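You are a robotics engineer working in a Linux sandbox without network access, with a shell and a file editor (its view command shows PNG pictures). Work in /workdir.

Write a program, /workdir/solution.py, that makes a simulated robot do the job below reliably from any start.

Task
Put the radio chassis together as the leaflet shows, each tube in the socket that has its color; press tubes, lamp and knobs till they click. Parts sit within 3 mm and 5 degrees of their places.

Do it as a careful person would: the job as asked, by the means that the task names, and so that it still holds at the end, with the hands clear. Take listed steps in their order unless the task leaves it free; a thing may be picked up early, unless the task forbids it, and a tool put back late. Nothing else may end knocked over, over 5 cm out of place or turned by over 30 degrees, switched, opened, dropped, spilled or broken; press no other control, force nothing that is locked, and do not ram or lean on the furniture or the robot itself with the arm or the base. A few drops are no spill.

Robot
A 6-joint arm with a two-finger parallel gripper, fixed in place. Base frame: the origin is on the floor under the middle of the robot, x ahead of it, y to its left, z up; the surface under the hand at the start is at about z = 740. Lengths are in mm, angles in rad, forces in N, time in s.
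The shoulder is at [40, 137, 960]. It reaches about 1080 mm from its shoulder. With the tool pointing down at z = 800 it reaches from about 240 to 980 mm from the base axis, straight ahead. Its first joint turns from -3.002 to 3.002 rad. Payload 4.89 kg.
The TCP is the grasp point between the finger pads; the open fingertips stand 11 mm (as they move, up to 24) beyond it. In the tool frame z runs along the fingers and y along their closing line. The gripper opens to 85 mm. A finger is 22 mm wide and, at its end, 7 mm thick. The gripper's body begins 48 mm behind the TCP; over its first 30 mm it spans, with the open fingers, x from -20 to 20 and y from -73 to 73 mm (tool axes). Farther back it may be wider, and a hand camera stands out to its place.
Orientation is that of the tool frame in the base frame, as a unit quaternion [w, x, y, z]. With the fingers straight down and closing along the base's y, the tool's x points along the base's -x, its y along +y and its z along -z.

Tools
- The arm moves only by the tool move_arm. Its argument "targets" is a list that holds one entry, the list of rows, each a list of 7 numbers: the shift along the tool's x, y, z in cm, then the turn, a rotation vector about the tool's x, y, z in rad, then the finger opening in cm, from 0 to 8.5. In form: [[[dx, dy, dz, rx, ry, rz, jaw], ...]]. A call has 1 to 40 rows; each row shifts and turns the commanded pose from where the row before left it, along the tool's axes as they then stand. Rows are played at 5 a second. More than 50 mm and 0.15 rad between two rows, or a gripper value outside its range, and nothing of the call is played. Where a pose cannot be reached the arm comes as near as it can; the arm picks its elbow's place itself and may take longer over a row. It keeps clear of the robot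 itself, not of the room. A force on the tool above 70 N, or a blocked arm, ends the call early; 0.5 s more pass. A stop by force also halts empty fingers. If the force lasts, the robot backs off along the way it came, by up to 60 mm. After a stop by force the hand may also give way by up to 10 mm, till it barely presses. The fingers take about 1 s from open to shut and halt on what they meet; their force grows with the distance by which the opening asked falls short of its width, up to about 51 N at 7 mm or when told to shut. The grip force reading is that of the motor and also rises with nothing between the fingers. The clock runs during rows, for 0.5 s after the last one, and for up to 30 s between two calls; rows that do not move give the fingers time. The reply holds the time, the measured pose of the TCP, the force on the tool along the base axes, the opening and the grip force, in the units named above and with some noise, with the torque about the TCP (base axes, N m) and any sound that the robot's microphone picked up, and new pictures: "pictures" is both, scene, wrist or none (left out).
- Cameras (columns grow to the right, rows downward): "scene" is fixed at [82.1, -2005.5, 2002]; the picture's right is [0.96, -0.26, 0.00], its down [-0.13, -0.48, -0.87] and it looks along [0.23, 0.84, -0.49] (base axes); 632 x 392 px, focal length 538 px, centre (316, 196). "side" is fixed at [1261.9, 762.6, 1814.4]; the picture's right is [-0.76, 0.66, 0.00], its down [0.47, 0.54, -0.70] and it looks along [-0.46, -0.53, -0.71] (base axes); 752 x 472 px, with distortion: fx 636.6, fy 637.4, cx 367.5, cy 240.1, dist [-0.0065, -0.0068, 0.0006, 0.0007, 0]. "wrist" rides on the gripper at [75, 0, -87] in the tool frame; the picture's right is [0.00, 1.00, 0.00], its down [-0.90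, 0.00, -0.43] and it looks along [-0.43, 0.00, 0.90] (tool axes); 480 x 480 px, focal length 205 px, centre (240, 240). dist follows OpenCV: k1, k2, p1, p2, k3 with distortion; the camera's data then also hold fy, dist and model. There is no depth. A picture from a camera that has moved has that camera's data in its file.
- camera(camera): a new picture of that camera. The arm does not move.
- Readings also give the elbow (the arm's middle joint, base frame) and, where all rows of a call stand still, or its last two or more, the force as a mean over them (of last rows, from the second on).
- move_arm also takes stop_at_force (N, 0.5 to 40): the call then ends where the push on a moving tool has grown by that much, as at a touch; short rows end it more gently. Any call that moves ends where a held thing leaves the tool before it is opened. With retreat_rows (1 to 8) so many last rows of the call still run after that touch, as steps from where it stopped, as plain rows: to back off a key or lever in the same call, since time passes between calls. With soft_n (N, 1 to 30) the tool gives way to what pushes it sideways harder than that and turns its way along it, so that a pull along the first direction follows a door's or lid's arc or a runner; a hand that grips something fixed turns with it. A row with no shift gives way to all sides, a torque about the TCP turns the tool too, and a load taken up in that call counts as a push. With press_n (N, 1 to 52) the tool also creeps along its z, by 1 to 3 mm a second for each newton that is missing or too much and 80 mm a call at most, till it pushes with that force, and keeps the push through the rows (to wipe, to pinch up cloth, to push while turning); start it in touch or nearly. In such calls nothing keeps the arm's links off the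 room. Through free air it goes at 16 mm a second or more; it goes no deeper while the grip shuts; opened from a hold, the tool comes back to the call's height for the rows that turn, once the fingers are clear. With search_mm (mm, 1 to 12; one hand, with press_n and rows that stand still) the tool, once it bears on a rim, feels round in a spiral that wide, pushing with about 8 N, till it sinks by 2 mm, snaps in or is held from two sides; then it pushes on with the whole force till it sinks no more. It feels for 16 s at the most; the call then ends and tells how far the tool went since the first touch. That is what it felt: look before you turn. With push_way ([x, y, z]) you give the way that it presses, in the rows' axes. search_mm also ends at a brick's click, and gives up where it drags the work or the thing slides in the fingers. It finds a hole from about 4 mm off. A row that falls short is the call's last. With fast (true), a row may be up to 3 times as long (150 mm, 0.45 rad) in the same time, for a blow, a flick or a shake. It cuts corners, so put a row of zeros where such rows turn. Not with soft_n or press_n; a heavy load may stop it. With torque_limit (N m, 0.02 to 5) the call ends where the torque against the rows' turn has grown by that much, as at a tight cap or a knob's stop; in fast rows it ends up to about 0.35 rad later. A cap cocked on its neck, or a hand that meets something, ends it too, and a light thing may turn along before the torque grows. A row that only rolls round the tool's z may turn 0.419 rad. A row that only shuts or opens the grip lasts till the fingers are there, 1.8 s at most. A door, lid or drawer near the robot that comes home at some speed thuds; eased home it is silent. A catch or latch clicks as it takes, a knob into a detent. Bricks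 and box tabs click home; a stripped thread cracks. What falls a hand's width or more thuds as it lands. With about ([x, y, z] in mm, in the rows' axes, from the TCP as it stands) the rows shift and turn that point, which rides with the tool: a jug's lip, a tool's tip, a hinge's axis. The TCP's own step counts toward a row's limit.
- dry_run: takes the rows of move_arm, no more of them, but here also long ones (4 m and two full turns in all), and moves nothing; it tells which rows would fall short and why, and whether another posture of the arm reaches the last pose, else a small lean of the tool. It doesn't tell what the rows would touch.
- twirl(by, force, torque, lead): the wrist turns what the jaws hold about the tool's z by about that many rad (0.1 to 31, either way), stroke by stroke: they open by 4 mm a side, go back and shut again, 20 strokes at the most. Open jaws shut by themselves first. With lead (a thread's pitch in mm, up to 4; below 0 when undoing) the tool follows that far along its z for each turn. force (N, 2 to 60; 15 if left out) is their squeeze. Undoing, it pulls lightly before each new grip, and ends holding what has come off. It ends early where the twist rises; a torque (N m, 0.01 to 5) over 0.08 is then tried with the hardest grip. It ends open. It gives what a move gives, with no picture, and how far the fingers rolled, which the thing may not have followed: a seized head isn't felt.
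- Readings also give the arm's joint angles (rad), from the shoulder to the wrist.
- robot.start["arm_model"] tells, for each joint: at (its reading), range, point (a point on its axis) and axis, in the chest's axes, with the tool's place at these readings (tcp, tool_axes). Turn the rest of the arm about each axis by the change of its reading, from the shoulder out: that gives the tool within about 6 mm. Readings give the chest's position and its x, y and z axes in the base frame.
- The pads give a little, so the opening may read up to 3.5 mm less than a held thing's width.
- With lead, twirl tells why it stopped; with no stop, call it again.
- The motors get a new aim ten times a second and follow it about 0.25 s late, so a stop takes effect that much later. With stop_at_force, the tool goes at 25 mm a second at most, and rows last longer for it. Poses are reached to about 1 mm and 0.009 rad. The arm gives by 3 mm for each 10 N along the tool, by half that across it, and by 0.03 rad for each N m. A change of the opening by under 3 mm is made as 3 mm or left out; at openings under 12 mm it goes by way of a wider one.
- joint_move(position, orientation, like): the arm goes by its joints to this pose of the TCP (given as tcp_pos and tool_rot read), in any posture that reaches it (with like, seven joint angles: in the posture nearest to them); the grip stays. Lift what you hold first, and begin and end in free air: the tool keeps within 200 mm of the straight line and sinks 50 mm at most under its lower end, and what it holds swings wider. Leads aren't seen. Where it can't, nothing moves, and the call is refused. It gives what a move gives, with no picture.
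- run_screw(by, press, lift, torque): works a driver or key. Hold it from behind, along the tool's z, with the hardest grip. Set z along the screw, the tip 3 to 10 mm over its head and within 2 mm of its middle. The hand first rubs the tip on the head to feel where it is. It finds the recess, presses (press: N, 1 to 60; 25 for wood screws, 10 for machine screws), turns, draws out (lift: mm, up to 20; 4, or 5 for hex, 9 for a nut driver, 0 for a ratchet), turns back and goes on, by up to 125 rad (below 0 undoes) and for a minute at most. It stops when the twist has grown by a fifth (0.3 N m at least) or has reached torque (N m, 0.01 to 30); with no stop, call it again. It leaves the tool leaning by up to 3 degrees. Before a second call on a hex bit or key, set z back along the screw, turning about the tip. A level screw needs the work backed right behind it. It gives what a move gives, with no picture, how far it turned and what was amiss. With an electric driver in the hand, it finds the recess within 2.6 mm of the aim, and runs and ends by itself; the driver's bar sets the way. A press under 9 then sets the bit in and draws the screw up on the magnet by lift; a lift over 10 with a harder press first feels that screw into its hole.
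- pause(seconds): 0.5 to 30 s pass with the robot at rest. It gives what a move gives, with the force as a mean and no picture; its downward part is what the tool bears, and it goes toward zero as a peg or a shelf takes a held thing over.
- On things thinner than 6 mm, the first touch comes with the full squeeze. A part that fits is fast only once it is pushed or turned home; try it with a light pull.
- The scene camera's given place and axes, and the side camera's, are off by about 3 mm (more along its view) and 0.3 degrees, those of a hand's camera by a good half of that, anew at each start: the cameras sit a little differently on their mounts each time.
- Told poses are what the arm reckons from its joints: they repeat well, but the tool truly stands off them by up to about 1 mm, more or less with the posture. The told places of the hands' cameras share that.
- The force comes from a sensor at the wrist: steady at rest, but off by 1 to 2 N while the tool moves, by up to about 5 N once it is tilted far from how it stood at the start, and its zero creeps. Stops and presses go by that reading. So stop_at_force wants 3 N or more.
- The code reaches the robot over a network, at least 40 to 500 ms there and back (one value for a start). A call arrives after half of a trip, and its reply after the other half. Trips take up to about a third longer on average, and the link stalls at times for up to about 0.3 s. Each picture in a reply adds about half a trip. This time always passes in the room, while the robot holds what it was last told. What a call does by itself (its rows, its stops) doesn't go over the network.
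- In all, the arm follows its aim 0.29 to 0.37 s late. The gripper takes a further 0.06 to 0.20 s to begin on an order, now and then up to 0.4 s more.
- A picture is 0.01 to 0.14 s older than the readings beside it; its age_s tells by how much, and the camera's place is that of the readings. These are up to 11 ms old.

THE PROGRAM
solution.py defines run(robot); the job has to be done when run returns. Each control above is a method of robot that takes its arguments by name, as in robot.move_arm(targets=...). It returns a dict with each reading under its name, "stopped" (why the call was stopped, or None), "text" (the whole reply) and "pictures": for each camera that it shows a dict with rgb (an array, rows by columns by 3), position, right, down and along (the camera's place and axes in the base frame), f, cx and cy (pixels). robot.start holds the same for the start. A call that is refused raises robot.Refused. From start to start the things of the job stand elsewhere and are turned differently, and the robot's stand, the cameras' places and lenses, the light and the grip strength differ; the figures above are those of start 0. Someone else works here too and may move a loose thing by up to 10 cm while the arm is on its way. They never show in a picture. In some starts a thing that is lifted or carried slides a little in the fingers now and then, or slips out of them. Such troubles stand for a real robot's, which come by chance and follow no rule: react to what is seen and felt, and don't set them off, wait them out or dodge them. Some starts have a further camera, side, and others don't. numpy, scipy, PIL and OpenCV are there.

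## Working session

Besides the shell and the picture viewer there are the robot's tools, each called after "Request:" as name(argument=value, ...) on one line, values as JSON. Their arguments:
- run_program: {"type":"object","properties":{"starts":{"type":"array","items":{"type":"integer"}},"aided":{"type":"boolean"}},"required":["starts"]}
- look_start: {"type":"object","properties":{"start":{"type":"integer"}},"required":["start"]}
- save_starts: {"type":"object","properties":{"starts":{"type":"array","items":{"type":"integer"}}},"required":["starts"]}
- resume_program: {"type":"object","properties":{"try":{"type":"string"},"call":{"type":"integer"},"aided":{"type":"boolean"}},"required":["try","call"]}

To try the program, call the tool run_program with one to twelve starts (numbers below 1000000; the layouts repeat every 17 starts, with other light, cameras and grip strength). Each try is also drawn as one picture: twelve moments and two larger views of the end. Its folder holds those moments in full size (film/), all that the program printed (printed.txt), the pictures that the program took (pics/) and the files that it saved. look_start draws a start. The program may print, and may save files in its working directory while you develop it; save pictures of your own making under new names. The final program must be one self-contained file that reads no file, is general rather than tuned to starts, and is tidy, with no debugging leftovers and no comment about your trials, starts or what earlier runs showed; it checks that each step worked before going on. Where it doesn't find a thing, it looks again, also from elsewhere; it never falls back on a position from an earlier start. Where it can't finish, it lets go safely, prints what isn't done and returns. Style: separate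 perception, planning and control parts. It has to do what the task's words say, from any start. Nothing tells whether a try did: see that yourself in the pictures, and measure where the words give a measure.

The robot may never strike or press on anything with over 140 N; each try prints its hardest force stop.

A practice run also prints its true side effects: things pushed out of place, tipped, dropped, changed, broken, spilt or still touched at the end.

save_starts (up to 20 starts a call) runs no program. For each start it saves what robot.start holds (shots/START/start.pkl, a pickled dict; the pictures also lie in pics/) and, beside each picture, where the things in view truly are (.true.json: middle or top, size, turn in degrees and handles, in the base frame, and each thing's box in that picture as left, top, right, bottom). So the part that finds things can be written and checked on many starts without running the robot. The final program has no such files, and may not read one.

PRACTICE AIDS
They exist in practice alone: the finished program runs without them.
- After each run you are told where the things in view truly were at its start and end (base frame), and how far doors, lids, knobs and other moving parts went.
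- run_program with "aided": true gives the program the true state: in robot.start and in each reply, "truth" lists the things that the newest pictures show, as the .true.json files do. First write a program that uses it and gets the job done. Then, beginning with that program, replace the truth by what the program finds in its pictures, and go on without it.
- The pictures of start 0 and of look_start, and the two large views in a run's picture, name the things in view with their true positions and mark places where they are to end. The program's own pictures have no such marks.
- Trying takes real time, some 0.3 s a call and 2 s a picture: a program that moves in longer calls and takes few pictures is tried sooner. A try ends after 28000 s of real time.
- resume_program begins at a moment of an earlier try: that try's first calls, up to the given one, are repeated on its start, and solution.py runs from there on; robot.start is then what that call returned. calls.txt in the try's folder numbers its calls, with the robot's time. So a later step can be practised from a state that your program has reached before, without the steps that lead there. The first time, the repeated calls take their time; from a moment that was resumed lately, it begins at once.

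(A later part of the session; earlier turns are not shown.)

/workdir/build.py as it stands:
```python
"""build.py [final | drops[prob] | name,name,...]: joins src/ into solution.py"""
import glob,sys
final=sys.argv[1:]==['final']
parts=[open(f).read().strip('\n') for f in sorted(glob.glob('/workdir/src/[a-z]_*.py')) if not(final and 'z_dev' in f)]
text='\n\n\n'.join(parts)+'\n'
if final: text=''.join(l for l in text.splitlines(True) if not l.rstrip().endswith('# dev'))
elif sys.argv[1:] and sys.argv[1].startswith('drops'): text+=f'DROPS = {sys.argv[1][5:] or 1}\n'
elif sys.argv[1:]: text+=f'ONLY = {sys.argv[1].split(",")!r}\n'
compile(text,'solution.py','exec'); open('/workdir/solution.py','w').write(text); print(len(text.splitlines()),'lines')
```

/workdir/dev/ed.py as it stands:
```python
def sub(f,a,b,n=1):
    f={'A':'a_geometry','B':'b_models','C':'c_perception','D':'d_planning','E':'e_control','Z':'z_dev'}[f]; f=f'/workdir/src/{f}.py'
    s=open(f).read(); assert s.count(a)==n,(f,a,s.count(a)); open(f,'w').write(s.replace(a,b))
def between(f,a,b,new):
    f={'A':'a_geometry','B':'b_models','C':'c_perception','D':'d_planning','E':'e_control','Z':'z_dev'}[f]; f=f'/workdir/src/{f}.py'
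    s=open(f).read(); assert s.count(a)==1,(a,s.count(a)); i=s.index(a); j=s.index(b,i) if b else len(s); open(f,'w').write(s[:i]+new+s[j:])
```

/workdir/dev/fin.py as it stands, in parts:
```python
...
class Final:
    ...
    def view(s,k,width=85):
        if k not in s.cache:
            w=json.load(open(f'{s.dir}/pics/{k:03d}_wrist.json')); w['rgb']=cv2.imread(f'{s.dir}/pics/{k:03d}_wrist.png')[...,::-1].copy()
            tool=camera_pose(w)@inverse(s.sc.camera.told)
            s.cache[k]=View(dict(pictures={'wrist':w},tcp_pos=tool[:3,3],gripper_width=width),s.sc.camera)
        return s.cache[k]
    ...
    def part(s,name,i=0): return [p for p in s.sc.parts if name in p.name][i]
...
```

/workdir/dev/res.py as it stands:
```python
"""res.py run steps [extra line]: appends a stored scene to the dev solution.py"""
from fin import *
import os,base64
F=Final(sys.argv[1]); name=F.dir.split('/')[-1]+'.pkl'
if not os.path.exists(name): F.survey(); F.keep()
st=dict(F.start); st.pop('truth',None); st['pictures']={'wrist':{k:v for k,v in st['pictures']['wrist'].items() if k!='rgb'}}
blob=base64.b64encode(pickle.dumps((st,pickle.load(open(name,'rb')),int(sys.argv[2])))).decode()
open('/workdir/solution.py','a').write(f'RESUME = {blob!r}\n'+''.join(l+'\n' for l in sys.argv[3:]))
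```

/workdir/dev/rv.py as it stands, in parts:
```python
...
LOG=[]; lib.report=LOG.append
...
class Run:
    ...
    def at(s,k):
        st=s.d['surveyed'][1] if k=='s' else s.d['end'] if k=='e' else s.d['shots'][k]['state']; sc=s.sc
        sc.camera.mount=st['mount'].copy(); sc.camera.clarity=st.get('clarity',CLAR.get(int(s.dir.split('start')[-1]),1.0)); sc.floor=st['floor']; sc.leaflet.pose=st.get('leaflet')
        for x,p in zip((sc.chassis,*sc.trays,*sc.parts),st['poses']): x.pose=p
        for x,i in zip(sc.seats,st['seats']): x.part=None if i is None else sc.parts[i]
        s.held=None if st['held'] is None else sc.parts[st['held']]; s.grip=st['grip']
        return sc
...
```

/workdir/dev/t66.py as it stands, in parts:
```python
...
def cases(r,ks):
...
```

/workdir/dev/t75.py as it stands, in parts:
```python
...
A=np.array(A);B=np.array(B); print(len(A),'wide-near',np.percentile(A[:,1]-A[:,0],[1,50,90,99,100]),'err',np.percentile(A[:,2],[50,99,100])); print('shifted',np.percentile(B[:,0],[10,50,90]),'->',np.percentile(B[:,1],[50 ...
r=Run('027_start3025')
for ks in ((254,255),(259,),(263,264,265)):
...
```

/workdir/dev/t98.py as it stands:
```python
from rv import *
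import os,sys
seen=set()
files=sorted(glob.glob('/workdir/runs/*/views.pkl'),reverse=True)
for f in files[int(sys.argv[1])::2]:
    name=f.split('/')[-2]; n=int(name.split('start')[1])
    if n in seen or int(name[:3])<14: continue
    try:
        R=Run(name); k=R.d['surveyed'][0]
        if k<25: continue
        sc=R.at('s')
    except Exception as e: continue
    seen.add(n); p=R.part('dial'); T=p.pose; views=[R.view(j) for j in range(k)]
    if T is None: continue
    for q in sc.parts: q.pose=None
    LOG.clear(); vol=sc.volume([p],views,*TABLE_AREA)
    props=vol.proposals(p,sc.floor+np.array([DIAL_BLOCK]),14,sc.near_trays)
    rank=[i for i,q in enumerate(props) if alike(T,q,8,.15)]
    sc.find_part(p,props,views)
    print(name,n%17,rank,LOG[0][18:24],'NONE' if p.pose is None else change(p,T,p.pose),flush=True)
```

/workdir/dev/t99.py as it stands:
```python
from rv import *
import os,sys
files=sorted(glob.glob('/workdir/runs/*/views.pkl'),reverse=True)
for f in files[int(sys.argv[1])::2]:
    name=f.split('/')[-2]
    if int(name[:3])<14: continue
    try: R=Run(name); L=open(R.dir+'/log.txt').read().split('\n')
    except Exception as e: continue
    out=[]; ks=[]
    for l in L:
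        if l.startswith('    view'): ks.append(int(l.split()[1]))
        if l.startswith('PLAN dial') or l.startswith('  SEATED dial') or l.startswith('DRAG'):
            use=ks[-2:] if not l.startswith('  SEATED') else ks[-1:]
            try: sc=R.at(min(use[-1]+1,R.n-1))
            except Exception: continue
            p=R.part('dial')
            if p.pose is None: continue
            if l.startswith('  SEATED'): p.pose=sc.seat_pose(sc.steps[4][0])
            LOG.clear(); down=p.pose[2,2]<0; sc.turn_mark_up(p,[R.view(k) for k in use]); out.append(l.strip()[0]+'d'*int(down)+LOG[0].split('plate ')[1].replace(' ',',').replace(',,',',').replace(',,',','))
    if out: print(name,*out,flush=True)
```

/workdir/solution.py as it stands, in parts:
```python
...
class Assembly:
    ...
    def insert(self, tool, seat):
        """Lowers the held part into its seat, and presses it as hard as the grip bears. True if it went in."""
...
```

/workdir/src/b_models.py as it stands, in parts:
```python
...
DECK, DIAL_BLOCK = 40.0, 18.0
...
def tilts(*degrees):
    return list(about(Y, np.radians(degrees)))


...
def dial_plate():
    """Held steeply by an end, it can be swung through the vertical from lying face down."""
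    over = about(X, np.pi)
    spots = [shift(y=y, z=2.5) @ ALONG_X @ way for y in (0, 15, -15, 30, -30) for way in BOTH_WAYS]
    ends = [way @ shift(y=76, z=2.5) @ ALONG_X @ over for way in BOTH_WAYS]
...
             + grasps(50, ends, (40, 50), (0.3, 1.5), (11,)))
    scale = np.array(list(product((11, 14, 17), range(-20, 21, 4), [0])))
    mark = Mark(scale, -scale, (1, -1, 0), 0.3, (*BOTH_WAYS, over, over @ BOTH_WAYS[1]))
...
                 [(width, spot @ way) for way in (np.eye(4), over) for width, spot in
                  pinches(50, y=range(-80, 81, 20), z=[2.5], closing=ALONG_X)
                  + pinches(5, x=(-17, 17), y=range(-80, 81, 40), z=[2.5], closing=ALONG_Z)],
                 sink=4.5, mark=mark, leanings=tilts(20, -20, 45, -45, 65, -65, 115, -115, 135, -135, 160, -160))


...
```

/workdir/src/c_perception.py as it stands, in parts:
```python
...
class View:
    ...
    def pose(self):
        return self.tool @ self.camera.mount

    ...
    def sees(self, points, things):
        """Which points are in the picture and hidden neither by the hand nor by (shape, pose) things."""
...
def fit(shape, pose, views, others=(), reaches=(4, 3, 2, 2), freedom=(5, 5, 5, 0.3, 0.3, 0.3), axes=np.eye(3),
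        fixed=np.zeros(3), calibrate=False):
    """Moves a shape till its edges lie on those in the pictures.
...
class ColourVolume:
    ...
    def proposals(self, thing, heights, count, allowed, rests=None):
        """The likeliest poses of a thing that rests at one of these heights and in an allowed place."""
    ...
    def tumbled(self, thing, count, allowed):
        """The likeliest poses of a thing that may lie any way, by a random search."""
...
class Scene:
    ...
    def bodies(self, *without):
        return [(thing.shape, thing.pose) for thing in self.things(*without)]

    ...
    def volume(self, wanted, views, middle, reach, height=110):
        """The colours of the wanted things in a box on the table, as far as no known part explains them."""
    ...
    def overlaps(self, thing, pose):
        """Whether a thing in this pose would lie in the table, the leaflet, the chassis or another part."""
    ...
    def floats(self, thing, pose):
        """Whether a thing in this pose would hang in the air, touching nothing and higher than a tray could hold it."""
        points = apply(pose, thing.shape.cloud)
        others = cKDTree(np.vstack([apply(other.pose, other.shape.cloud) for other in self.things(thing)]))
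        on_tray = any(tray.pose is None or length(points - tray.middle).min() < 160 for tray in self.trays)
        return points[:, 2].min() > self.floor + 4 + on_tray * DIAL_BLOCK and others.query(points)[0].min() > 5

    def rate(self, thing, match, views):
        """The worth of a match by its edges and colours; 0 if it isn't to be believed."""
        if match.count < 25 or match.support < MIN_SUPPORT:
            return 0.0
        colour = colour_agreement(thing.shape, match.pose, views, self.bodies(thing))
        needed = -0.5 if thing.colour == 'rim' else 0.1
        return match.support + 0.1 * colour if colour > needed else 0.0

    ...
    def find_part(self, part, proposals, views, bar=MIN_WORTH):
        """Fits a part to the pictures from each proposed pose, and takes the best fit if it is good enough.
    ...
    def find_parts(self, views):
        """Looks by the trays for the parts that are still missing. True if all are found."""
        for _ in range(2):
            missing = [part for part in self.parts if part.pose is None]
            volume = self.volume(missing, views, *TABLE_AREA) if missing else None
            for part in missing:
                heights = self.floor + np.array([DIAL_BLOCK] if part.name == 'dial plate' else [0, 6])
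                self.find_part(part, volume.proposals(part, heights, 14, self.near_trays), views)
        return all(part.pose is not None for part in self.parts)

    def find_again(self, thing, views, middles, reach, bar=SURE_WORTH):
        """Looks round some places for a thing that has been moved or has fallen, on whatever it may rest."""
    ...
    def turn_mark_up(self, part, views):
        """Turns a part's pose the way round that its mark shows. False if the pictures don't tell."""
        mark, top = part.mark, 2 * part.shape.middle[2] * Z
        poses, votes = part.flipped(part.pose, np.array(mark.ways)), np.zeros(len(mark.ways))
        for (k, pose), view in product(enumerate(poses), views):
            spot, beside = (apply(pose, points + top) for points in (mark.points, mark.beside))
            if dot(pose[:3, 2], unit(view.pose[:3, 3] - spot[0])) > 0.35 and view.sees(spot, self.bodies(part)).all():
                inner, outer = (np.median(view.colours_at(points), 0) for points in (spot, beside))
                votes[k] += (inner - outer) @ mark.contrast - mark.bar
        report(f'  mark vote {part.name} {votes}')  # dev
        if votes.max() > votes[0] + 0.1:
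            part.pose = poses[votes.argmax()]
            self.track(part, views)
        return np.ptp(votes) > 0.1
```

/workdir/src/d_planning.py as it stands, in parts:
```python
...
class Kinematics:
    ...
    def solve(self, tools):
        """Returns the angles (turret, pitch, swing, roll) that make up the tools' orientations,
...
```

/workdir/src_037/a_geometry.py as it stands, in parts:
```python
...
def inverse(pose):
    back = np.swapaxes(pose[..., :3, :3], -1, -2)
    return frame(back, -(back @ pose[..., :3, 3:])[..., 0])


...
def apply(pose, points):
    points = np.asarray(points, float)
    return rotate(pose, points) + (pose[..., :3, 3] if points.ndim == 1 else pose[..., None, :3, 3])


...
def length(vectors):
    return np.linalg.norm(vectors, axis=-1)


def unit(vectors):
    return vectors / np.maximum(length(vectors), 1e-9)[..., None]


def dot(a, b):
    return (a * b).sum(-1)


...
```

```bash
cd /workdir/dev; cat > p7.py <<'EOF'
from ed import *
sub('B','(1, -1, 0), 0.3,','(1, -1, 0), 0.42,')
sub('C','''                heights = self.floor + np.array([DIAL_BLOCK] if part.name == 'dial plate' else [0, 6])
                self.find_part(part, volume.proposals(part, heights, 14, self.near_trays), views)
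''','''                heights, rests = ([DIAL_BLOCK], tilts(0)) if part.name == 'dial plate' else ([0, 6], part.rests)
                self.find_part(part, volume.proposals(part, self.floor + np.array(heights), 14, self.near_trays, rests),
                               views)
''')
sub('C','''            if dot(pose[:3, 2], unit(view.pose[:3, 3] - spot[0])) > 0.35 and view.sees(spot, self.bodies(part)).all():
''','''            facing = dot(pose[:3, 2], unit(view.pose[:3, 3] - spot.mean(0))) > 0.35
            if facing and view.sees(spot, self.bodies(part)).mean() > 0.75:
''')
EOF
python p7.py; sed -i 's/14,sc.near_trays)/14,sc.near_trays,tilts(0))/' t98.py; (timeout 560 python t98.py 0 > o0.txt 2>&1 &  timeout 560 python t98.py 1 > o1.txt 2>&1; wait); cat o0.txt o1.txt; python t99.py 0 | grep -E "start308|start3010"; grep -n "find_again" t*.py | cut -d: -f1 | uniq | tr '\n' ' '
```

```text
036_start4023 11 [0]  1.00  foot [-0. -0.  0.] deg [-0.  0.  0.]
036_start3011 2 [0]  0.97  foot [0. 0. 0.] deg [0. 0. 0.]
032_start4020 8 [0]  1.02  foot [0. 0. 0.] deg [0. 0. 0.]
032_start4013 1 [0]  1.00  foot [0. 0. 0.] deg [0. 0. 0.]
027_start3013 4 [0]  1.00  foot [0. 0. 0.] deg [0. 0. 0.]
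027_start11 11 [0]  1.07  foot [0. 0. 0.] deg [0. 0. 0.]
023_start2019 13 [0]  1.03  foot [-0. -0. -0.] deg [ 0. -0. -0.]
020_start518 8 [0]  1.11  foot [-0.  -0.4 -0.2] deg [0.  0.  0.1]
020_start513 3 [0]  0.99  foot [ 0.  0. -0.] deg [0. 0. 0.]
019_start419 11 [0]  0.97  foot [0. 0. 0.] deg [0. 0. 0.]
019_start413 5 [0]  1.07  foot [-0. -0.  0.] deg [0. 0. 0.]
015_start333 10 [0]  1.02  foot [ 0.  0. -0.] deg [0. 0. 0.]
015_start324 1 [0]  1.02  foot [0. 0. 0.] deg [0. 0. 0.]
014_start309 3 [0]  0.96  foot [0. 0. 0.] deg [0. 0. 0.]
014_start306 0 [0]  0.97  foot [0. 0. 0.] deg [0. 0. 0.]
027_start3010 P[,1.13,-2.81,0.,0.,] S[,0.59,-1.43,0.,0.,]
014_start308 P[,1.19,-2.87,0.,0.,] S[,0.53,-1.37,0.,0.,]
t34.py t44.py t57.py t90.py t92.py t94.py t95.py t96.py t97.py 
```

```bash
cd /workdir/dev; cat > t100.py <<'EOF'
from rv import *
import sys,re
files=[f for f in sorted(glob.glob('/workdir/runs/*/views.pkl'),reverse=True) if 27<=int(f.split('/')[-2][:3])<=36]
for f in files[int(sys.argv[1])::2]:
    R=Run(f.split('/')[-2]); L=open(R.dir+'/log.txt').read().split('\n'); cases=[]
    for i,l in enumerate(L):
        m=re.match(r'  found (.*) (\d\.\d\d) (.*)',l)
        if m:
            ks=[]; j=i-1
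            while j>0 and (L[j].startswith('    ') or 'watch' in L[j] or 'DISPL' in L[j]):
                if L[j].startswith('    view'): ks.append(int(L[j].split()[1]))
                j-=1
            if 5<=len(ks)<=7: cases.append((ks[::-1][-5:],m))
    for ks,m in cases[::2]:
        sc=R.at(ks[-1]); c=[p for p in sc.parts if p.name==m[1] and p.pose is None]
        if not c: continue
        p=c[0]; views=[R.view(k) for k in ks]
        A=np.zeros((3,3)); b=np.zeros(3)
        for v in views:
            d=v.pose[:3,2]; M=np.eye(3)-np.outer(d,d); A+=M; b+=M@v.pose[:3,3]
        c=np.linalg.solve(A,b); LOG.clear(); t=time.time()
        sc.find_again(p,views,[c],135+p.shape.radius)
        n=re.match(r'  found (.*) (\d\.\d\d) (.*)',LOG[0])
        print(R.dir.split('/')[-1],ks[0],m[1],m[2],m[3].split(' az')[0],'->',n[2],n[3].split(' az')[0],f'{time.time()-t:.0f}s',flush=True)
EOF
(timeout 570 python t100.py 0 > o0.txt 2>&1 &  timeout 570 python t100.py 1 > o1.txt 2>&1; wait); cat o0.txt o1.txt | sed 's/  */ /g; s/_start/_/'
```

```text
036_4026 25 dial plate 1.00 [ 610. -404.5 761.3] tilt 0.1 -> 1.00 [ 610. -404.5 761.1] tilt 0.1 9s
036_3013 25 dial plate 1.01 [ 660. -405.1 761.4] tilt 0.3 -> 1.00 [ 660.1 -405.1 761.6] tilt 0.5 9s
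032_4023 25 dial plate 1.00 [ 610.1 -504.8 760.8] tilt 0.3 -> 0.98 [ 610. -504.7 760.7] tilt 0.3 9s
032_4017 25 dial plate 1.06 [ 759.6 -355. 760.7] tilt 0.3 -> 1.06 [ 759.7 -354.7 760.6] tilt 0.4 9s
027_3025 25 dial plate 1.06 [ 759.8 -403.9 761.1] tilt 0.5 -> 1.06 [ 759.7 -403.6 761.2] tilt 0.7 10s
027_3025 50 coil can 1.00 [ 908.7 -477.6 753.4] tilt 89.0 -> 1.00 [ 908.6 -477.6 753.4] tilt 89.1 4s
027_3025 94 green tube 0.79 [ 756.1 -112.1 772.4] tilt 0.1 -> 0.79 [ 756.2 -112.2 772.9] tilt 0.4 3s
027_3025 123 gold tube 0.94 [ 754.4 -110.6 754.5] tilt 87.3 -> 0.94 [ 754.5 -110.5 754.4] tilt 87.0 3s
027_3025 151 shield 0.73 [ 754.8 -110.6 769. ] tilt 0.2 -> 0.73 [ 754.8 -110.6 769. ] tilt 0.2 4s
027_3025 175 lamp 0.73 [735.9 27.6 747.1] tilt 92.2 -> 0.70 none 2s
027_3025 208 small knob 1.00 [ 723.1 -369.2 754.9] tilt 178.0 -> 1.00 [ 723. -369.2 754.9] tilt 178.0 3s
027_3025 232 small knob 1.01 [ 723.9 -372.6 754.9] tilt 179.5 -> 0.86 [ 757.2 -308.2 757.4] tilt 88.6 3s
027_3010 25 dial plate 1.06 [ 610.7 -454.6 761.7] tilt 0.2 -> 1.08 [ 610.5 -454.5 761.4] tilt 179.5 9s
027_3010 55 coil can 1.04 [ 609.6 -163.7 768.9] tilt 178.9 -> 1.04 [ 609.6 -163.7 769. ] tilt 178.7 4s
027_3010 100 black tube 0.83 [ 607.1 -164.1 785.5] tilt 0.1 -> 0.82 [ 607.3 -164.2 784.6] tilt 0.2 3s
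027_3010 138 gold tube 0.90 [ 609. -163.5 779.1] tilt 0.4 -> 0.91 [ 608.9 -163.4 779.2] tilt 0.3 3s
027_3010 166 shield 0.65 [ 609.1 -163.9 768.5] tilt 0.3 -> 0.65 [ 609. -164. 768.5] tilt 0.3 4s
027_3010 213 large knob 0.70 none -> 0.70 none 4s
036_4023 25 dial plate 1.01 [ 610. -504.7 760.8] tilt 0.3 -> 0.98 [ 610. -504.8 760.6] tilt 0.1 9s
036_3011 25 dial plate 0.97 [ 610.2 -454.8 761.1] tilt 0.1 -> 0.98 [ 610.1 -454.9 760.8] tilt 0.0 9s
032_4020 25 dial plate 1.02 [ 660.4 -304.7 761. ] tilt 0.4 -> 1.02 [ 660.4 -304.6 761. ] tilt 0.1 9s
032_4013 25 dial plate 1.00 [ 609.9 -454.8 761.4] tilt 0.7 -> 1.01 [ 609.8 -454.7 761.5] tilt 0.1 9s
027_3013 25 dial plate 1.00 [ 660. -405.2 761.3] tilt 0.2 -> 1.00 [ 660.1 -405.1 761.4] tilt 0.1 9s
027_3013 49 coil can 0.93 [859.2 -57.1 818.8] tilt 179.4 -> 0.93 [859.2 -57.1 818.7] tilt 179.3 5s
027_3013 92 green tube 0.78 [ 660. -114.4 773.2] tilt 0.3 -> 0.79 [ 660. -114.3 773.2] tilt 0.1 3s
027_3013 120 gold tube 0.90 [ 658.8 -115.3 779.1] tilt 0.2 -> 0.90 [ 659. -115.3 778.9] tilt 0.1 3s
027_3013 157 lamp 0.91 [ 657.9 -115.2 747.7] tilt 91.5 -> 0.91 [ 657.9 -115.2 747.7] tilt 91.5 3s
027_3013 193 large knob 0.87 [ 631. -208.9 755.7] tilt 89.8 -> 0.91 [ 630.9 -208.7 755.8] tilt 88.7 3s
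027_11 25 dial plate 1.07 [ 609.5 -504.6 761.6] tilt 1.3 -> 1.10 [ 609.6 -504.5 761.4] tilt 179.4 9s
027_11 46 coil can 0.83 [ 746. -426.9 768.9] tilt 179.1 -> 0.84 [ 745.9 -427.6 768.8] tilt 177.9 4s
027_11 87 white tube 0.90 [ 617.8 -174.1 783.5] tilt 0.4 -> 0.92 [ 617.7 -174.1 783. ] tilt 0.4 3s
027_11 119 red tube 0.82 [ 617.7 -174.9 779.6] tilt 0.2 -> 0.84 [ 617.5 -174.9 779.6] tilt 0.3 3s
027_11 147 shield 0.60 none -> 0.60 none 4s
027_11 205 lamp 0.74 [ 721. -205.1 787.5] tilt 93.3 -> 0.75 [ 721. -205. 787.2] tilt 93.4 3s
027_11 241 dial plate 1.09 [ 608.7 -505.1 761.6] tilt 0.2 -> 1.11 [ 608.7 -505.2 761.5] tilt 179.6 10s
027_11 274 large knob 1.13 [ 636.8 -212.5 748.9] tilt 178.6 -> 1.13 [ 636.8 -212.4 748.9] tilt 178.6 4s
```

```bash
cd /workdir/dev; cat > t101.py <<'EOF'
from rv import *
R=Run('027_start3025'); ks=range(175,180); sc=R.at(179); p=R.part('lamp'); views=[R.view(k) for k in ks]
i=sc.parts.index(p); T=R.d['shots'][180]['state']['poses'][3+i]
A=np.zeros((3,3)); b=np.zeros(3)
for v in views:
    d=v.pose[:3,2]; M=np.eye(3)-np.outer(d,d); A+=M; b+=M@v.pose[:3,3]
c=np.linalg.solve(A,b); print(c, apply(inverse(sc.chassis.pose),apply(T,p.shape.middle)))
m=fit(p.shape,T,views,sc.bodies(),(10,7,5,3,2,2),(6,6,6,.25,.25,.25)); print(m.support,sc.rate(p,m,views),sc.floats(p,m.pose),sc.overlaps(p,m.pose))
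vol=sc.volume([p],views,c,150,160); h=sc.floor+np.array([0,6,14,40,49])
for name,props in (('old',vol.proposals(p,h,30,sc.before_leaflet)),('tumbled30',vol.tumbled(p,30,sc.before_leaflet)),('beside',vol.proposals(p,h[:3],24,sc.beside_chassis))):
    LOG.clear(); sc.find_part(p,props,views,0.5); print(name,LOG[0],[i for i,q in enumerate(props) if length(apply(q,p.shape.middle)-apply(T,p.shape.middle))<10])
EOF
python t101.py
```

```text
[ 816.96 -121.99  828.15] [-213.9   153.73    6.17]
0.5486131443275334 0.7413733609973043 False False
old   found lamp 0.71 [735.7  27.3 747.6] tilt 91.7 az 70 yaw -134.9 [0, 1, 4, 5]
tumbled30   found lamp 0.72 [736.1  26.6 749.2] tilt 96.6 az 69 yaw 14.8 [1, 2, 3, 4]
beside   found lamp 0.71 [735.7  27.3 747.6] tilt 91.7 az 70 yaw -134.9 [0, 1, 4, 5]
```

```bash
cd /workdir; python build.py 'dial plate'; cd dev; python res.py 039_start5108 4 'AGAIN, SEED = 8, 2'; tail -c 100 ../solution.py
```

```text
2393 lines
7agZO8/Oz5R+pg+h0AAAAAAAAAAAAAAAAAAAAAAAAAAAAAAAAAAAAAAAADwP5R0lGJldJRLBIeULg=='
AGAIN, SEED = 8, 2
```

Request:
resume_program(try="039_start5108", call=323)

```text
start 5108: the program ran to its end; ended at 2932 s after 378 calls; force stops 0; side effects: none; picture: runs/044_start5108/film.png
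truly, at the start (base frame, mm): radio chassis middle [847.0, -2.0, 785.0], turned -92.0 degrees; tube shield middle [590.0, 378.0, 775.0], turned -44.0 degrees; coil can middle [743.0, -344.0, 776.0], turned -72.0 degrees; tube shield middle [558.0, 169.0, 772.0], turned -109.0 degrees; coil can middle [534.0, -462.0, 754.0], turned -179.0 degrees; filter capacitor middle [665.0, 207.0, 779.0], turned -90.0 degrees; radio speaker middle [736.0, -247.0, 788.0], turned -90.0 degrees; dial plate middle [660.0, -305.0, 760.0], turned -90.0 degrees; gold radio tube middle [665.0, 285.0, 785.0], turned -90.0 degrees; red radio tube middle [797.0, 240.0, 755.0], turned 7.0 degrees; green radio tube middle [602.0, 235.0, 759.0], turned -92.0 degrees; white radio tube middle [863.0, 323.0, 758.0], turned 179.0 degrees; black radio tube middle [869.0, 434.0, 759.0], turned -148.0 degrees; dial lamp middle [549.0, 277.0, 749.0], turned -120.0 degrees; small radio knob middle [575.0, -362.0, 755.0], turned -107.0 degrees; large tuning knob middle [668.0, -178.0, 752.0], turned 18.0 degrees
truly, at the end (base frame, mm): radio chassis middle [847.0, -2.0, 785.0], turned -92.0 degrees; tube shield middle [855.0, 116.0, 809.0], turned -78.0 degrees; coil can middle [849.0, -64.0, 810.0], turned -2.0 degrees; tube shield middle [852.0, -4.0, 809.0], turned -123.0 degrees; coil can middle [853.0, 55.0, 810.0], turned -2.0 degrees; filter capacitor middle [911.0, 46.0, 813.0], turned -93.0 degrees; radio speaker middle [793.0, 98.0, 822.0], turned -92.0 degrees; dial plate middle [788.0, -47.0, 816.0], turned -92.0 degrees; gold radio tube middle [855.0, 115.0, 821.0], turned -106.0 degrees; red radio tube middle [851.0, -5.0, 821.0], turned -107.0 degrees; green radio tube middle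 [848.0, -124.0, 815.0], turned 116.0 degrees; white radio tube middle [913.0, 114.0, 825.0], turned -136.0 degrees; black radio tube middle [909.0, -22.0, 827.0], turned 31.0 degrees; dial lamp middle [791.0, -13.0, 795.0], turned 113.0 degrees; small radio knob middle [575.0, -362.0, 755.0], turned -107.0 degrees; large tuning knob middle [733.0, 100.0, 749.0], turned 115.0 degrees
drop 0 view 47: [ 660.6 -300.   760.5] tilt 0.0 az -127 yaw -0.2 chassis frame [-177. -302.   19.]
    seated 16 calls
drop 1 view 64: [ 662.  -296.7  760.3] tilt 0.0 az 102 yaw -0.2 chassis frame [-176. -298.   19.]
    seated 16 calls
drop 2 view 81: [713.  -95.3 743.1] tilt 179.5 az 179 yaw -4.1 chassis frame [-131.  -96.    2.]
dial plate: it is hemmed in
dial plate: it is hemmed in
dial plate: the arm stopped on its way
    seated 60 calls
drop 3 view 124: [ 660.  -302.8  760.5] tilt 0.0 az -93 yaw 0.6 chassis frame [-178. -305.   19.]
    seated 16 calls
drop 4 view 141: [ 728.7 -168.4  770.4] tilt 17.7 az 89 yaw 3.5 chassis frame [-113. -168.   29.]
    seated 16 calls
drop 5 view 158: [ 702.7 -147.2  747. ] tilt 2.5 az 86 yaw -17.3 chassis frame [-140. -148.    6.]
    seated 16 calls
drop 6 view 175: [ 658.9 -302.3  760.1] tilt 0.0 az -122 yaw -1.6 chassis frame [-178. -304.   19.]
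    seated 16 calls
drop 7 view 192: [ 661.3 -304.6  760.2] tilt 0.0 az -98 yaw -0.3 chassis frame [-176. -306.   19.]
    seated 16 calls
not done: ['small knob', 'large knob', 'small knob']
calls 378 views 201 t 2932 cpu 203 mem 299
```

```bash
cd /workdir; grep -n -E "DROP|DRAG|PLAN|TROUBLE|found|mark vote|watch|DISPL" runs/044_start5108/log.txt | sed -n 1,200p | cut -c1-190 | awk '/DROP 2/,/DROP 3/'; grep -n -E "DROP|DRAG|PLAN|TROUBLE|found|mark vote" runs/044_start5108/log.txt | head -14 | cut -c1-190
```

```text
290:DROP 2 dial plate at 13/17 chassis frame [-57. -27. 130.]
305:  found dial plate 0.85 [713.1 -95.3 743.2] tilt 179.8 az 163 yaw -4.0
313:  mark vote dial plate [ 0.    0.   -0.68 -1.  ]
314:TROUBLE dial plate: it is hemmed in
321:  mark vote dial plate [ 0.    0.   -0.67 -1.01]
322:TROUBLE dial plate: it is hemmed in
329:  mark vote dial plate [ 0.    0.   -0.69 -0.99]
335:PLAN large knob [ 668.1 -176.3  753. ] tilt 12.5 az 94 yaw 124.6 lean 4>5 stage cost 0.4 open 48 w 32
344:TROUBLE dial plate: the arm stopped on its way
357:  found large knob 0.96 [733.1 100.5 749.1] tilt 1.4 az 87 yaw 0.1
364:  mark vote dial plate [ 0.    0.   -0.66 -1.02]
365:PLAN dial plate [713.4 -94.9 743.5] tilt 178.2 az -8 yaw -4.3 lean 40>77 stage cost 2.4 open 66 w 50
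400:  found dial plate 0.92 [678.1   7.2 743.2] tilt 0.3 az -144 yaw -27.0
407:  mark vote dial plate [ 0.93 -2.61  0.    0.  ]
408:PLAN dial plate [678.1   7.4 743.4] tilt 0.0 az -126 yaw -27.0 lean 0>0 seat cost 1.2 open 66 w 50
432:  mark vote dial plate [ 0.46 -1.3   0.    0.  ]
455:DROP 3 dial plate at 4/17 chassis frame [-168. -269.  130.]
38:  found dial plate 0.88 [711.4 -90.1 742.4] tilt 178.7 az 16 yaw 1.9
45:  mark vote dial plate [ 0.    0.   -0.96 -0.72]
46:DRAG [711.3 -90.3 742.5] tilt 178.6 az 7 yaw 1.8 [-39.42  57.84   0.  ]
57:  mark vote dial plate [ 0.    0.   -0.76 -0.92]
58:PLAN dial plate [673.7 -34.7 743.1] tilt 179.0 az -2 yaw 1.6 lean 50>76 stage cost 2.5 open 66 w 50
93:  found dial plate 0.94 [674.6  16.8 743.3] tilt 0.3 az -168 yaw -31.9
100:  mark vote dial plate [ 0.97 -2.65  0.    0.  ]
101:PLAN dial plate [674.5  17.  743.5] tilt 0.0 az -139 yaw -31.9 lean 0>0 seat cost 1.1 open 66 w 50
125:  mark vote dial plate [ 0.47 -1.31  0.    0.  ]
148:DROP 0 dial plate at 6/17 chassis frame [-142. -213.  130.]
163:  found dial plate 0.88 [ 660.6 -299.9  760.7] tilt 1.3 az -0 yaw -0.2
171:  mark vote dial plate [ 1.11 -2.79  0.    0.  ]
172:PLAN dial plate [ 661.4 -299.8  759.7] tilt 0.0 az 86 yaw -0.3 lean 0>0 seat cost 0.2 open 66 w 50
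196:  mark vote dial plate [ 0.44 -1.28  0.    0.  ]
```

View /workdir/runs/044_start5108/film.png

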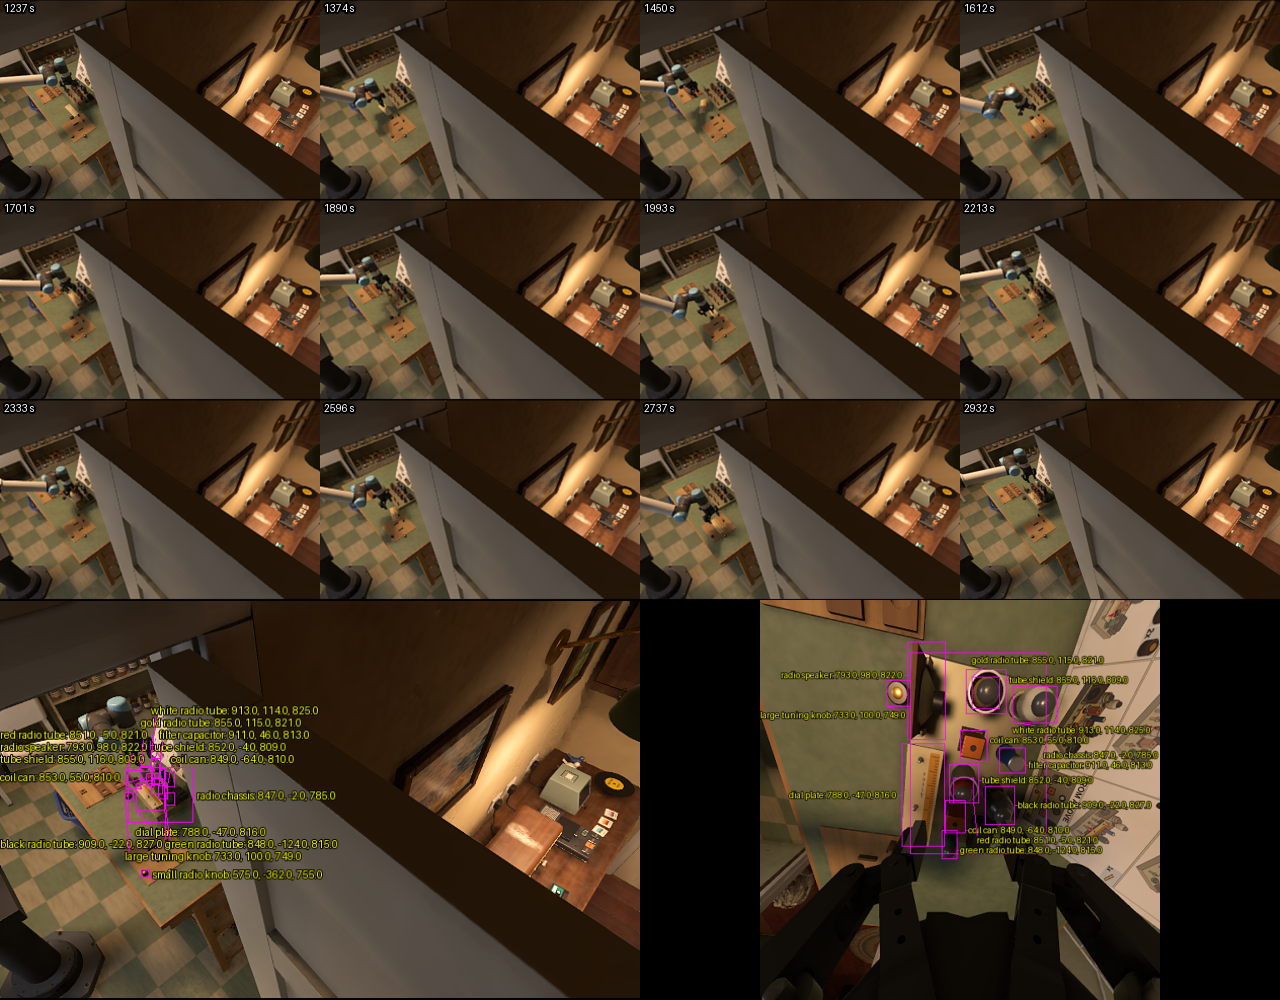

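```bash
cd /workdir; python - <<'EOF'
import sys; sys.path.insert(0,'dev')
from ed import *
between('B','    `colour` is the material that marks it out.','    name: str\n    shape: Shape','''    `colour` is the material that marks it out. `rests` are the ways in which it can stand or lie, and
    `leanings` those in which it may lean on something. `symmetry` tells in how many turns about its
    z axis it is the same (0 if it is round). `grasps` are fit for mounting it. `pinches` are all the
    places where two pads can hold it, each a width and a pose whose y axis is the closing line. On a
    thin thing the fingers `sink` deeper than they are planned to, as they may brush what it lies on.
    `shunned` are poses of the tool that failed.
    """
''')
EOF
python build.py final; cat dev/tidy.sh; bash dev/tidy.sh; diff final_037.py solution.py
```

```text
2266 lines
cd /workdir; awk 'length>120{print FILENAME": "FNR": "length}' solution.py; grep -nE 'report|trace|keep\(|skip|dump|plan_note|describe|change\(|# dev|open\(|pickle|truth' solution.py; python - <<'PY'
import ast,re,builtins
src=open('/workdir/solution.py').read(); t=ast.parse(src); defs=[n.name for n in ast.walk(t) if isinstance(n,(ast.FunctionDef,ast.ClassDef))]
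for n in t.body:
    if isinstance(n,ast.Assign): defs+=[x.id for x in ast.walk(n.targets[0]) if isinstance(x,ast.Name)]
    if isinstance(n,(ast.Import,ast.ImportFrom)): defs+=[a.asname or a.name for a in n.names]
print('unused',[d for d in sorted(set(defs)) if len(re.findall(r'\b'+d+r'\b',src))<2])
stores={n.id for n in ast.walk(t) if isinstance(n,ast.Name) and isinstance(n.ctx,ast.Store)}|set(defs)|{a.arg for a in ast.walk(t) if isinstance(a,ast.arg)}|{n.name for n in ast.walk(t) if isinstance(n,ast.ExceptHandler)}
print('undefined',{n.id for n in ast.walk(t) if isinstance(n,ast.Name) and n.id not in stores and not hasattr(builtins,n.id)})
PY
unused []
undefined set()
454c454
<         tool = spot @ about(Y, lean) @ shift(offset, 0, depth - finger_reach(width))
---
>         tool = spot @ about(Y, lean) @ shift(offset, 0, depth - thing.sink / 2 - finger_reach(width))
464c464
<     """A spot in the middle of a part's upper end, which tells that end from the lower one.
---
>     """A patch on a part's upper face. It tells apart the `ways` round in which the outline is the same.
466c466
<     Its colour less that of a ring of this radius round it, weighted with `contrast`, comes to over `bar`.
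---
>     The colour at its `points` less that at those `beside` it, weighted with `contrast`, comes to over `bar`.
468c468,469
<     radius: float
---
>     points: np.ndarray
>     beside: np.ndarray
470a472,476
>     ways: tuple = (np.eye(4), about(Y, np.pi))
> 
> 
> def dot_mark(radius, contrast, bar):
>     return Mark(1.5 * circle(1.5, 1), radius * circle(radius, 1), contrast, bar)
477,481c483,488
<     `colour` is the material that marks it out, `rests` are the ways in which it can stand or lie,
<     and `symmetry` tells in how many turns about its z axis it is the same (0 if it is round).
<     `grasps` are fit for mounting it. `pinches` are all the places where two pads can hold it, each
<     a width and a pose whose y axis is the closing line. On a thin thing the fingers `sink` deeper than
<     they are planned to, as they may brush what it lies on. `shunned` are poses of the tool that failed.
---
>     `colour` is the material that marks it out. `rests` are the ways in which it can stand or lie, and
>     `leanings` those in which it may lean on something. `symmetry` tells in how many turns about its
>     z axis it is the same (0 if it is round). `grasps` are fit for mounting it. `pinches` are all the
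>     places where two pads can hold it, each a width and a pose whose y axis is the closing line. On a
>     thin thing the fingers `sink` deeper than they are planned to, as they may brush what it lies on.
>     `shunned` are poses of the tool that failed.
490a498
>     leanings: list = field(default_factory=list)
513,515c521,523
<     def flipped(self, pose):
<         """`pose`, turned end for end."""
<         return pose @ shift(z=2 * self.shape.middle[2]) @ about(Y, np.pi)
---
>     def flipped(self, pose, way=about(Y, np.pi)):
>         """`pose`, turned this way about the middle of the thing's z axis."""
>         return pose @ shift(z=self.shape.middle[2]) @ way @ shift(z=-self.shape.middle[2])
585c593
<                  mark=Mark(8.5, (-1, 0.3, -0.6), 0.22))
---
>                  mark=dot_mark(8.5, (-1, 0.3, -0.6), 0.22))
608c616
<                  mark=Mark(0.75 * radius, (0, -1, 0.4), 0.15))
---
>                  mark=dot_mark(0.75 * radius, (0, -1, 0.4), 0.15))
611a620,621
>     """Held steeply by an end, it can be swung through the vertical from lying face down."""
>     over = about(X, np.pi)
613,616c623,633
<     return Thing('dial plate', dial_shape(), 'ivory', tilts(0), 1, grasps(50, spots, (0, 15, -15), (-0.7, 1.8, 4.3)),
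<                  [(width, spot @ way) for way in (np.eye(4), about(X, np.pi)) for width, spot in
<                   pinches(50, y=range(-80, 81, 20), z=[3], closing=ALONG_X)
<                   + pinches(5, x=(-17, 17), y=range(-80, 81, 40), z=[2.5], closing=ALONG_Z)], sink=2.7)
---
>     ends = [way @ shift(y=76, z=2.5) @ ALONG_X @ over for way in BOTH_WAYS]
>     holds = (grasps(50, spots, (0, 15, -15), (-0.7, 0.9, 2.5))
>              + grasps(50, [spot @ over for spot in spots], (0,), (-0.7, 0.9))
>              + grasps(50, ends, (40, 50), (0.3, 1.5), (11,)))
>     scale = np.array(list(product((11, 14, 17), range(-20, 21, 4), [0])))
>     mark = Mark(scale, -scale, (1, -1, 0), 0.42, (*BOTH_WAYS, over, over @ BOTH_WAYS[1]))
>     return Thing('dial plate', dial_shape(), 'scale', tilts(0, 180), 1, holds,
>                  [(width, spot @ way) for way in (np.eye(4), over) for width, spot in
>                   pinches(50, y=range(-80, 81, 20), z=[2.5], closing=ALONG_X)
>                   + pinches(5, x=(-17, 17), y=range(-80, 81, 40), z=[2.5], closing=ALONG_Z)],
>                  sink=4.5, mark=mark, leanings=tilts(20, -20, 45, -45, 65, -65, 115, -115, 135, -135, 160, -160))
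936c953
<     def proposals(self, thing, heights, count, allowed):
---
>     def proposals(self, thing, heights, count, allowed, rests=None):
946c963
<         for rest in thing.rests:
---
>         for rest in rests or thing.rests:
1208,1209c1225,1227
<                 heights = self.floor + np.array([DIAL_BLOCK] if part.name == 'dial plate' else [0, 6])
<                 self.find_part(part, volume.proposals(part, heights, 14, self.near_trays), views)
---
>                 heights, rests = ([DIAL_BLOCK], tilts(0)) if part.name == 'dial plate' else ([0, 6], part.rests)
>                 self.find_part(part, volume.proposals(part, self.floor + np.array(heights), 14, self.near_trays, rests),
>                                views)
1218c1236
<         count = max(30 // len(middles), 10)
---
>         count = max(24 // len(middles), 8)
1221c1239,1240
<             proposals += volume.proposals(thing, heights, count, self.before_leaflet)
---
>             proposals += volume.proposals(thing, heights[:3], count, self.beside_chassis)
>             proposals += volume.proposals(thing, heights[3:], count, self.before_leaflet)
1222a1242,1243
>             if thing.leanings:
>                 proposals += volume.proposals(thing, heights[:2], count, self.beside_chassis, thing.leanings)
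1326,1334c1347,1357
<         """Makes a part's pose point to its marked end. False if the pictures don't tell."""
<         mark, top, vote = part.mark, 2 * part.shape.middle[2] * Z, 0.0
<         for (sign, pose), view in product(((1, part.pose), (-1, part.flipped(part.pose))), views):
<             spot, around = (apply(pose, radius * circle(radius, 1) + top) for radius in (1.5, mark.radius))
<             if dot(pose[:3, 2], unit(view.pose[:3, 3] - spot[0])) > 0.35 and view.sees(spot, self.bodies(part)).all():
<                 inner, outer = (np.median(view.colours_at(points), 0) for points in (spot, around))
<                 vote += sign * ((inner - outer) @ mark.contrast - mark.bar)
<         if vote < -0.1:
<             part.pose = part.flipped(part.pose)
---
>         """Turns a part's pose the way round that its mark shows. False if the pictures don't tell."""
>         mark, top = part.mark, 2 * part.shape.middle[2] * Z
>         poses, votes = part.flipped(part.pose, np.array(mark.ways)), np.zeros(len(mark.ways))
>         for (k, pose), view in product(enumerate(poses), views):
>             spot, beside = (apply(pose, points + top) for points in (mark.points, mark.beside))
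>             facing = dot(pose[:3, 2], unit(view.pose[:3, 3] - spot.mean(0))) > 0.35
>             if facing and view.sees(spot, self.bodies(part)).mean() > 0.75:
>                 inner, outer = (np.median(view.colours_at(points), 0) for points in (spot, beside))
>                 votes[k] += (inner - outer) @ mark.contrast - mark.bar
>         if votes.max() > votes[0] + 0.1:
>             part.pose = poses[votes.argmax()]
1336c1359
<         return abs(vote) > 0.1
---
>         return np.ptp(votes) > 0.1
1590c1613,1616
<         direct = self.transfer(part, part.grasps, picker, self.scene.seat_pose(seat), seat, obstacles, bound)
---
>         if part.name == 'dial plate' and pose[2, 2] < -0.5:
>             direct = self.turning_over(part, picker, obstacles, bound)
>         else:
>             direct = self.transfer(part, part.grasps, picker, self.scene.seat_pose(seat), seat, obstacles, bound)
1592a1619,1628
>     def turning_over(self, part, picker, obstacles, bound):
>         """The best move that stands a plate on one end, leaning so as to come to rest face up; or None."""
>         best, rests = None, self.staging_poses(part, obstacles, part.rests[:1])
>         for slope in (0.8, 0.95, 1.1):
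>             for rest, end in [] if best else product(rests, (1, -1)):
>                 target = turned(rest, end * slope * rest[:3, 0], apply(rest, -end * part.shape.cloud[:, 1].max() * Y))
>                 bound = best.cost if best else bound
>                 best = self.transfer(part, part.grasps, picker, target, None, obstacles, bound) or best
>         return best
> 
1662a1699,1705
>     @staticmethod
>     def swept(part, step, obstacles):
>         """How many of the obstacles' points a part would run into on a step."""
>         back, reach = inverse(part.pose), part.shape.radius + length(step)
>         points = apply(back, obstacles.points[length(obstacles.points - part.middle) < reach])
>         return part.shape.blocks(points, np.tile(rotate(back, -step), (len(points), 1)), 0.3).sum()
> 
1665,1666c1708
<         obstacles, back = self.obstacles(part), inverse(part.pose)
<         points = apply(back, obstacles.points[length(obstacles.points - part.middle) < part.shape.radius + 1.5 * LIFT])
---
>         obstacles = self.obstacles(part)
1669d1710
<             swept = part.shape.blocks(points, np.tile(rotate(back, -step), (len(points), 1)), 0.3)
1671c1712
<             return swept.sum() + 50 * cramped + 0.3 * length(step[:2])
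---
>             return self.swept(part, step, obstacles) + 50 * cramped + 0.3 * length(step[:2])
1675,1678c1716,1718
<     def pressing(self, part):
<         """The stance in which the shut fingertips lie on top of a part."""
<         heart = apply(part.pose, (part.shape.cloud[:, 2].max() - 8) * Z)
<         tools = [frame(origin=heart) @ about(Z, heading) @ about(Y, lean) @ DOWN @ shift(z=-8 - finger_reach(0))
---
>     def pressing(self, part, top):
>         """The stance in which the shut fingertips lie on this point of a part."""
>         tools = [frame(origin=top - 8 * UP) @ about(Z, heading) @ about(Y, lean) @ DOWN @ shift(z=-8 - finger_reach(0))
1681a1722,1734
>     def dragging(self, part):
>         """A pose of the shut fingertips on a plate, and a free step that draws it toward the free table; or None."""
>         obstacles = self.obstacles(part)
>         tool = self.pressing(part, part.middle + part.shape.middle[2] * UP).tool
>         way = (self.staging_spot(obstacles) - part.middle) * (1, 1, 0)
>         for size, angle in product((70, 35), (0, 0.4, -0.4, 0.8, -0.8, 1.2, -1.2)) if tool is not None else ():
>             step = rotate(about(Z, angle), min(length(way), size) * unit(way))
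>             path = moved(tool, np.outer(np.linspace(0, 1, 8), step))
>             if (self.swept(part, step, obstacles) < 4 and obstacles.clearance(path, 0).min() > 1.2
>                     and self.kinematics.reaches(path).all()):
>                 return tool, step
>         return None
> 
1803a1857,1861
>     def push(self, goal, force, **options):
>         """Slides to a pose while the robot keeps pushing down with this force."""
>         self.slide(goal, 4, press_n=force, push_way=(-self.aim[2, :3]).tolist(), **options)
>         self.aim = self.pose
> 
1806,1807c1864
<         self.follow([self.aim], press_n=force, search_mm=4, push_way=(-self.aim[2, :3]).tolist())
<         self.aim = self.pose
---
>         self.push(self.aim, force, search_mm=4)
1948c2005
<         """Settles which end of a marked part is the upper one, looking at its ends if need be. False if it can't."""
---
>         """Settles which way round a marked part is, looking at its ends if need be. False if it can't."""
2033c2090,2091
<         arm, stance, clicks = self.arm, self.planner.pressing(part), self.arm.clicks
---
>         arm, clicks = self.arm, self.arm.clicks
>         stance = self.planner.pressing(part, apply(part.pose, part.shape.cloud[:, 2].max() * Z))
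2045a2104,2114
>     def drag(self, part, tool, step):
>         """Draws a flat part over the table with the shut fingertips."""
>         arm = self.arm
>         arm.set_fingers(0)
>         self.go(moved(tool, 25 * UP))
>         if arm.slide(moved(tool, -5 * UP), 1.5, stop_at_force=4):
>             raise Trouble('the fingers did not meet it')
>         arm.push(moved(arm.aim, step), 6)
>         part.pose = moved(part.pose, step)
>         arm.slide(moved(arm.aim, LIFT * UP), 5)
> 
2120c2189
<         for _ in range(5):
---
>         for _ in range(6):
2127a2197,2199
>             if transfer is None and part.name == 'dial plate' and (pull := self.planner.dragging(part)):
>                 self.drag(part, *pull)
>                 continue
```

```bash
cd /workdir; cp solution.py final_045.py; rm -rf src_045; cp -r src src_045; python -c "print([(s,s%17) for s in range(6103,6120)])"
```

```text
[(6103, 0), (6104, 1), (6105, 2), (6106, 3), (6107, 4), (6108, 5), (6109, 6), (6110, 7), (6111, 8), (6112, 9), (6113, 10), (6114, 11), (6115, 12), (6116, 13), (6117, 14), (6118, 15), (6119, 16)]
```

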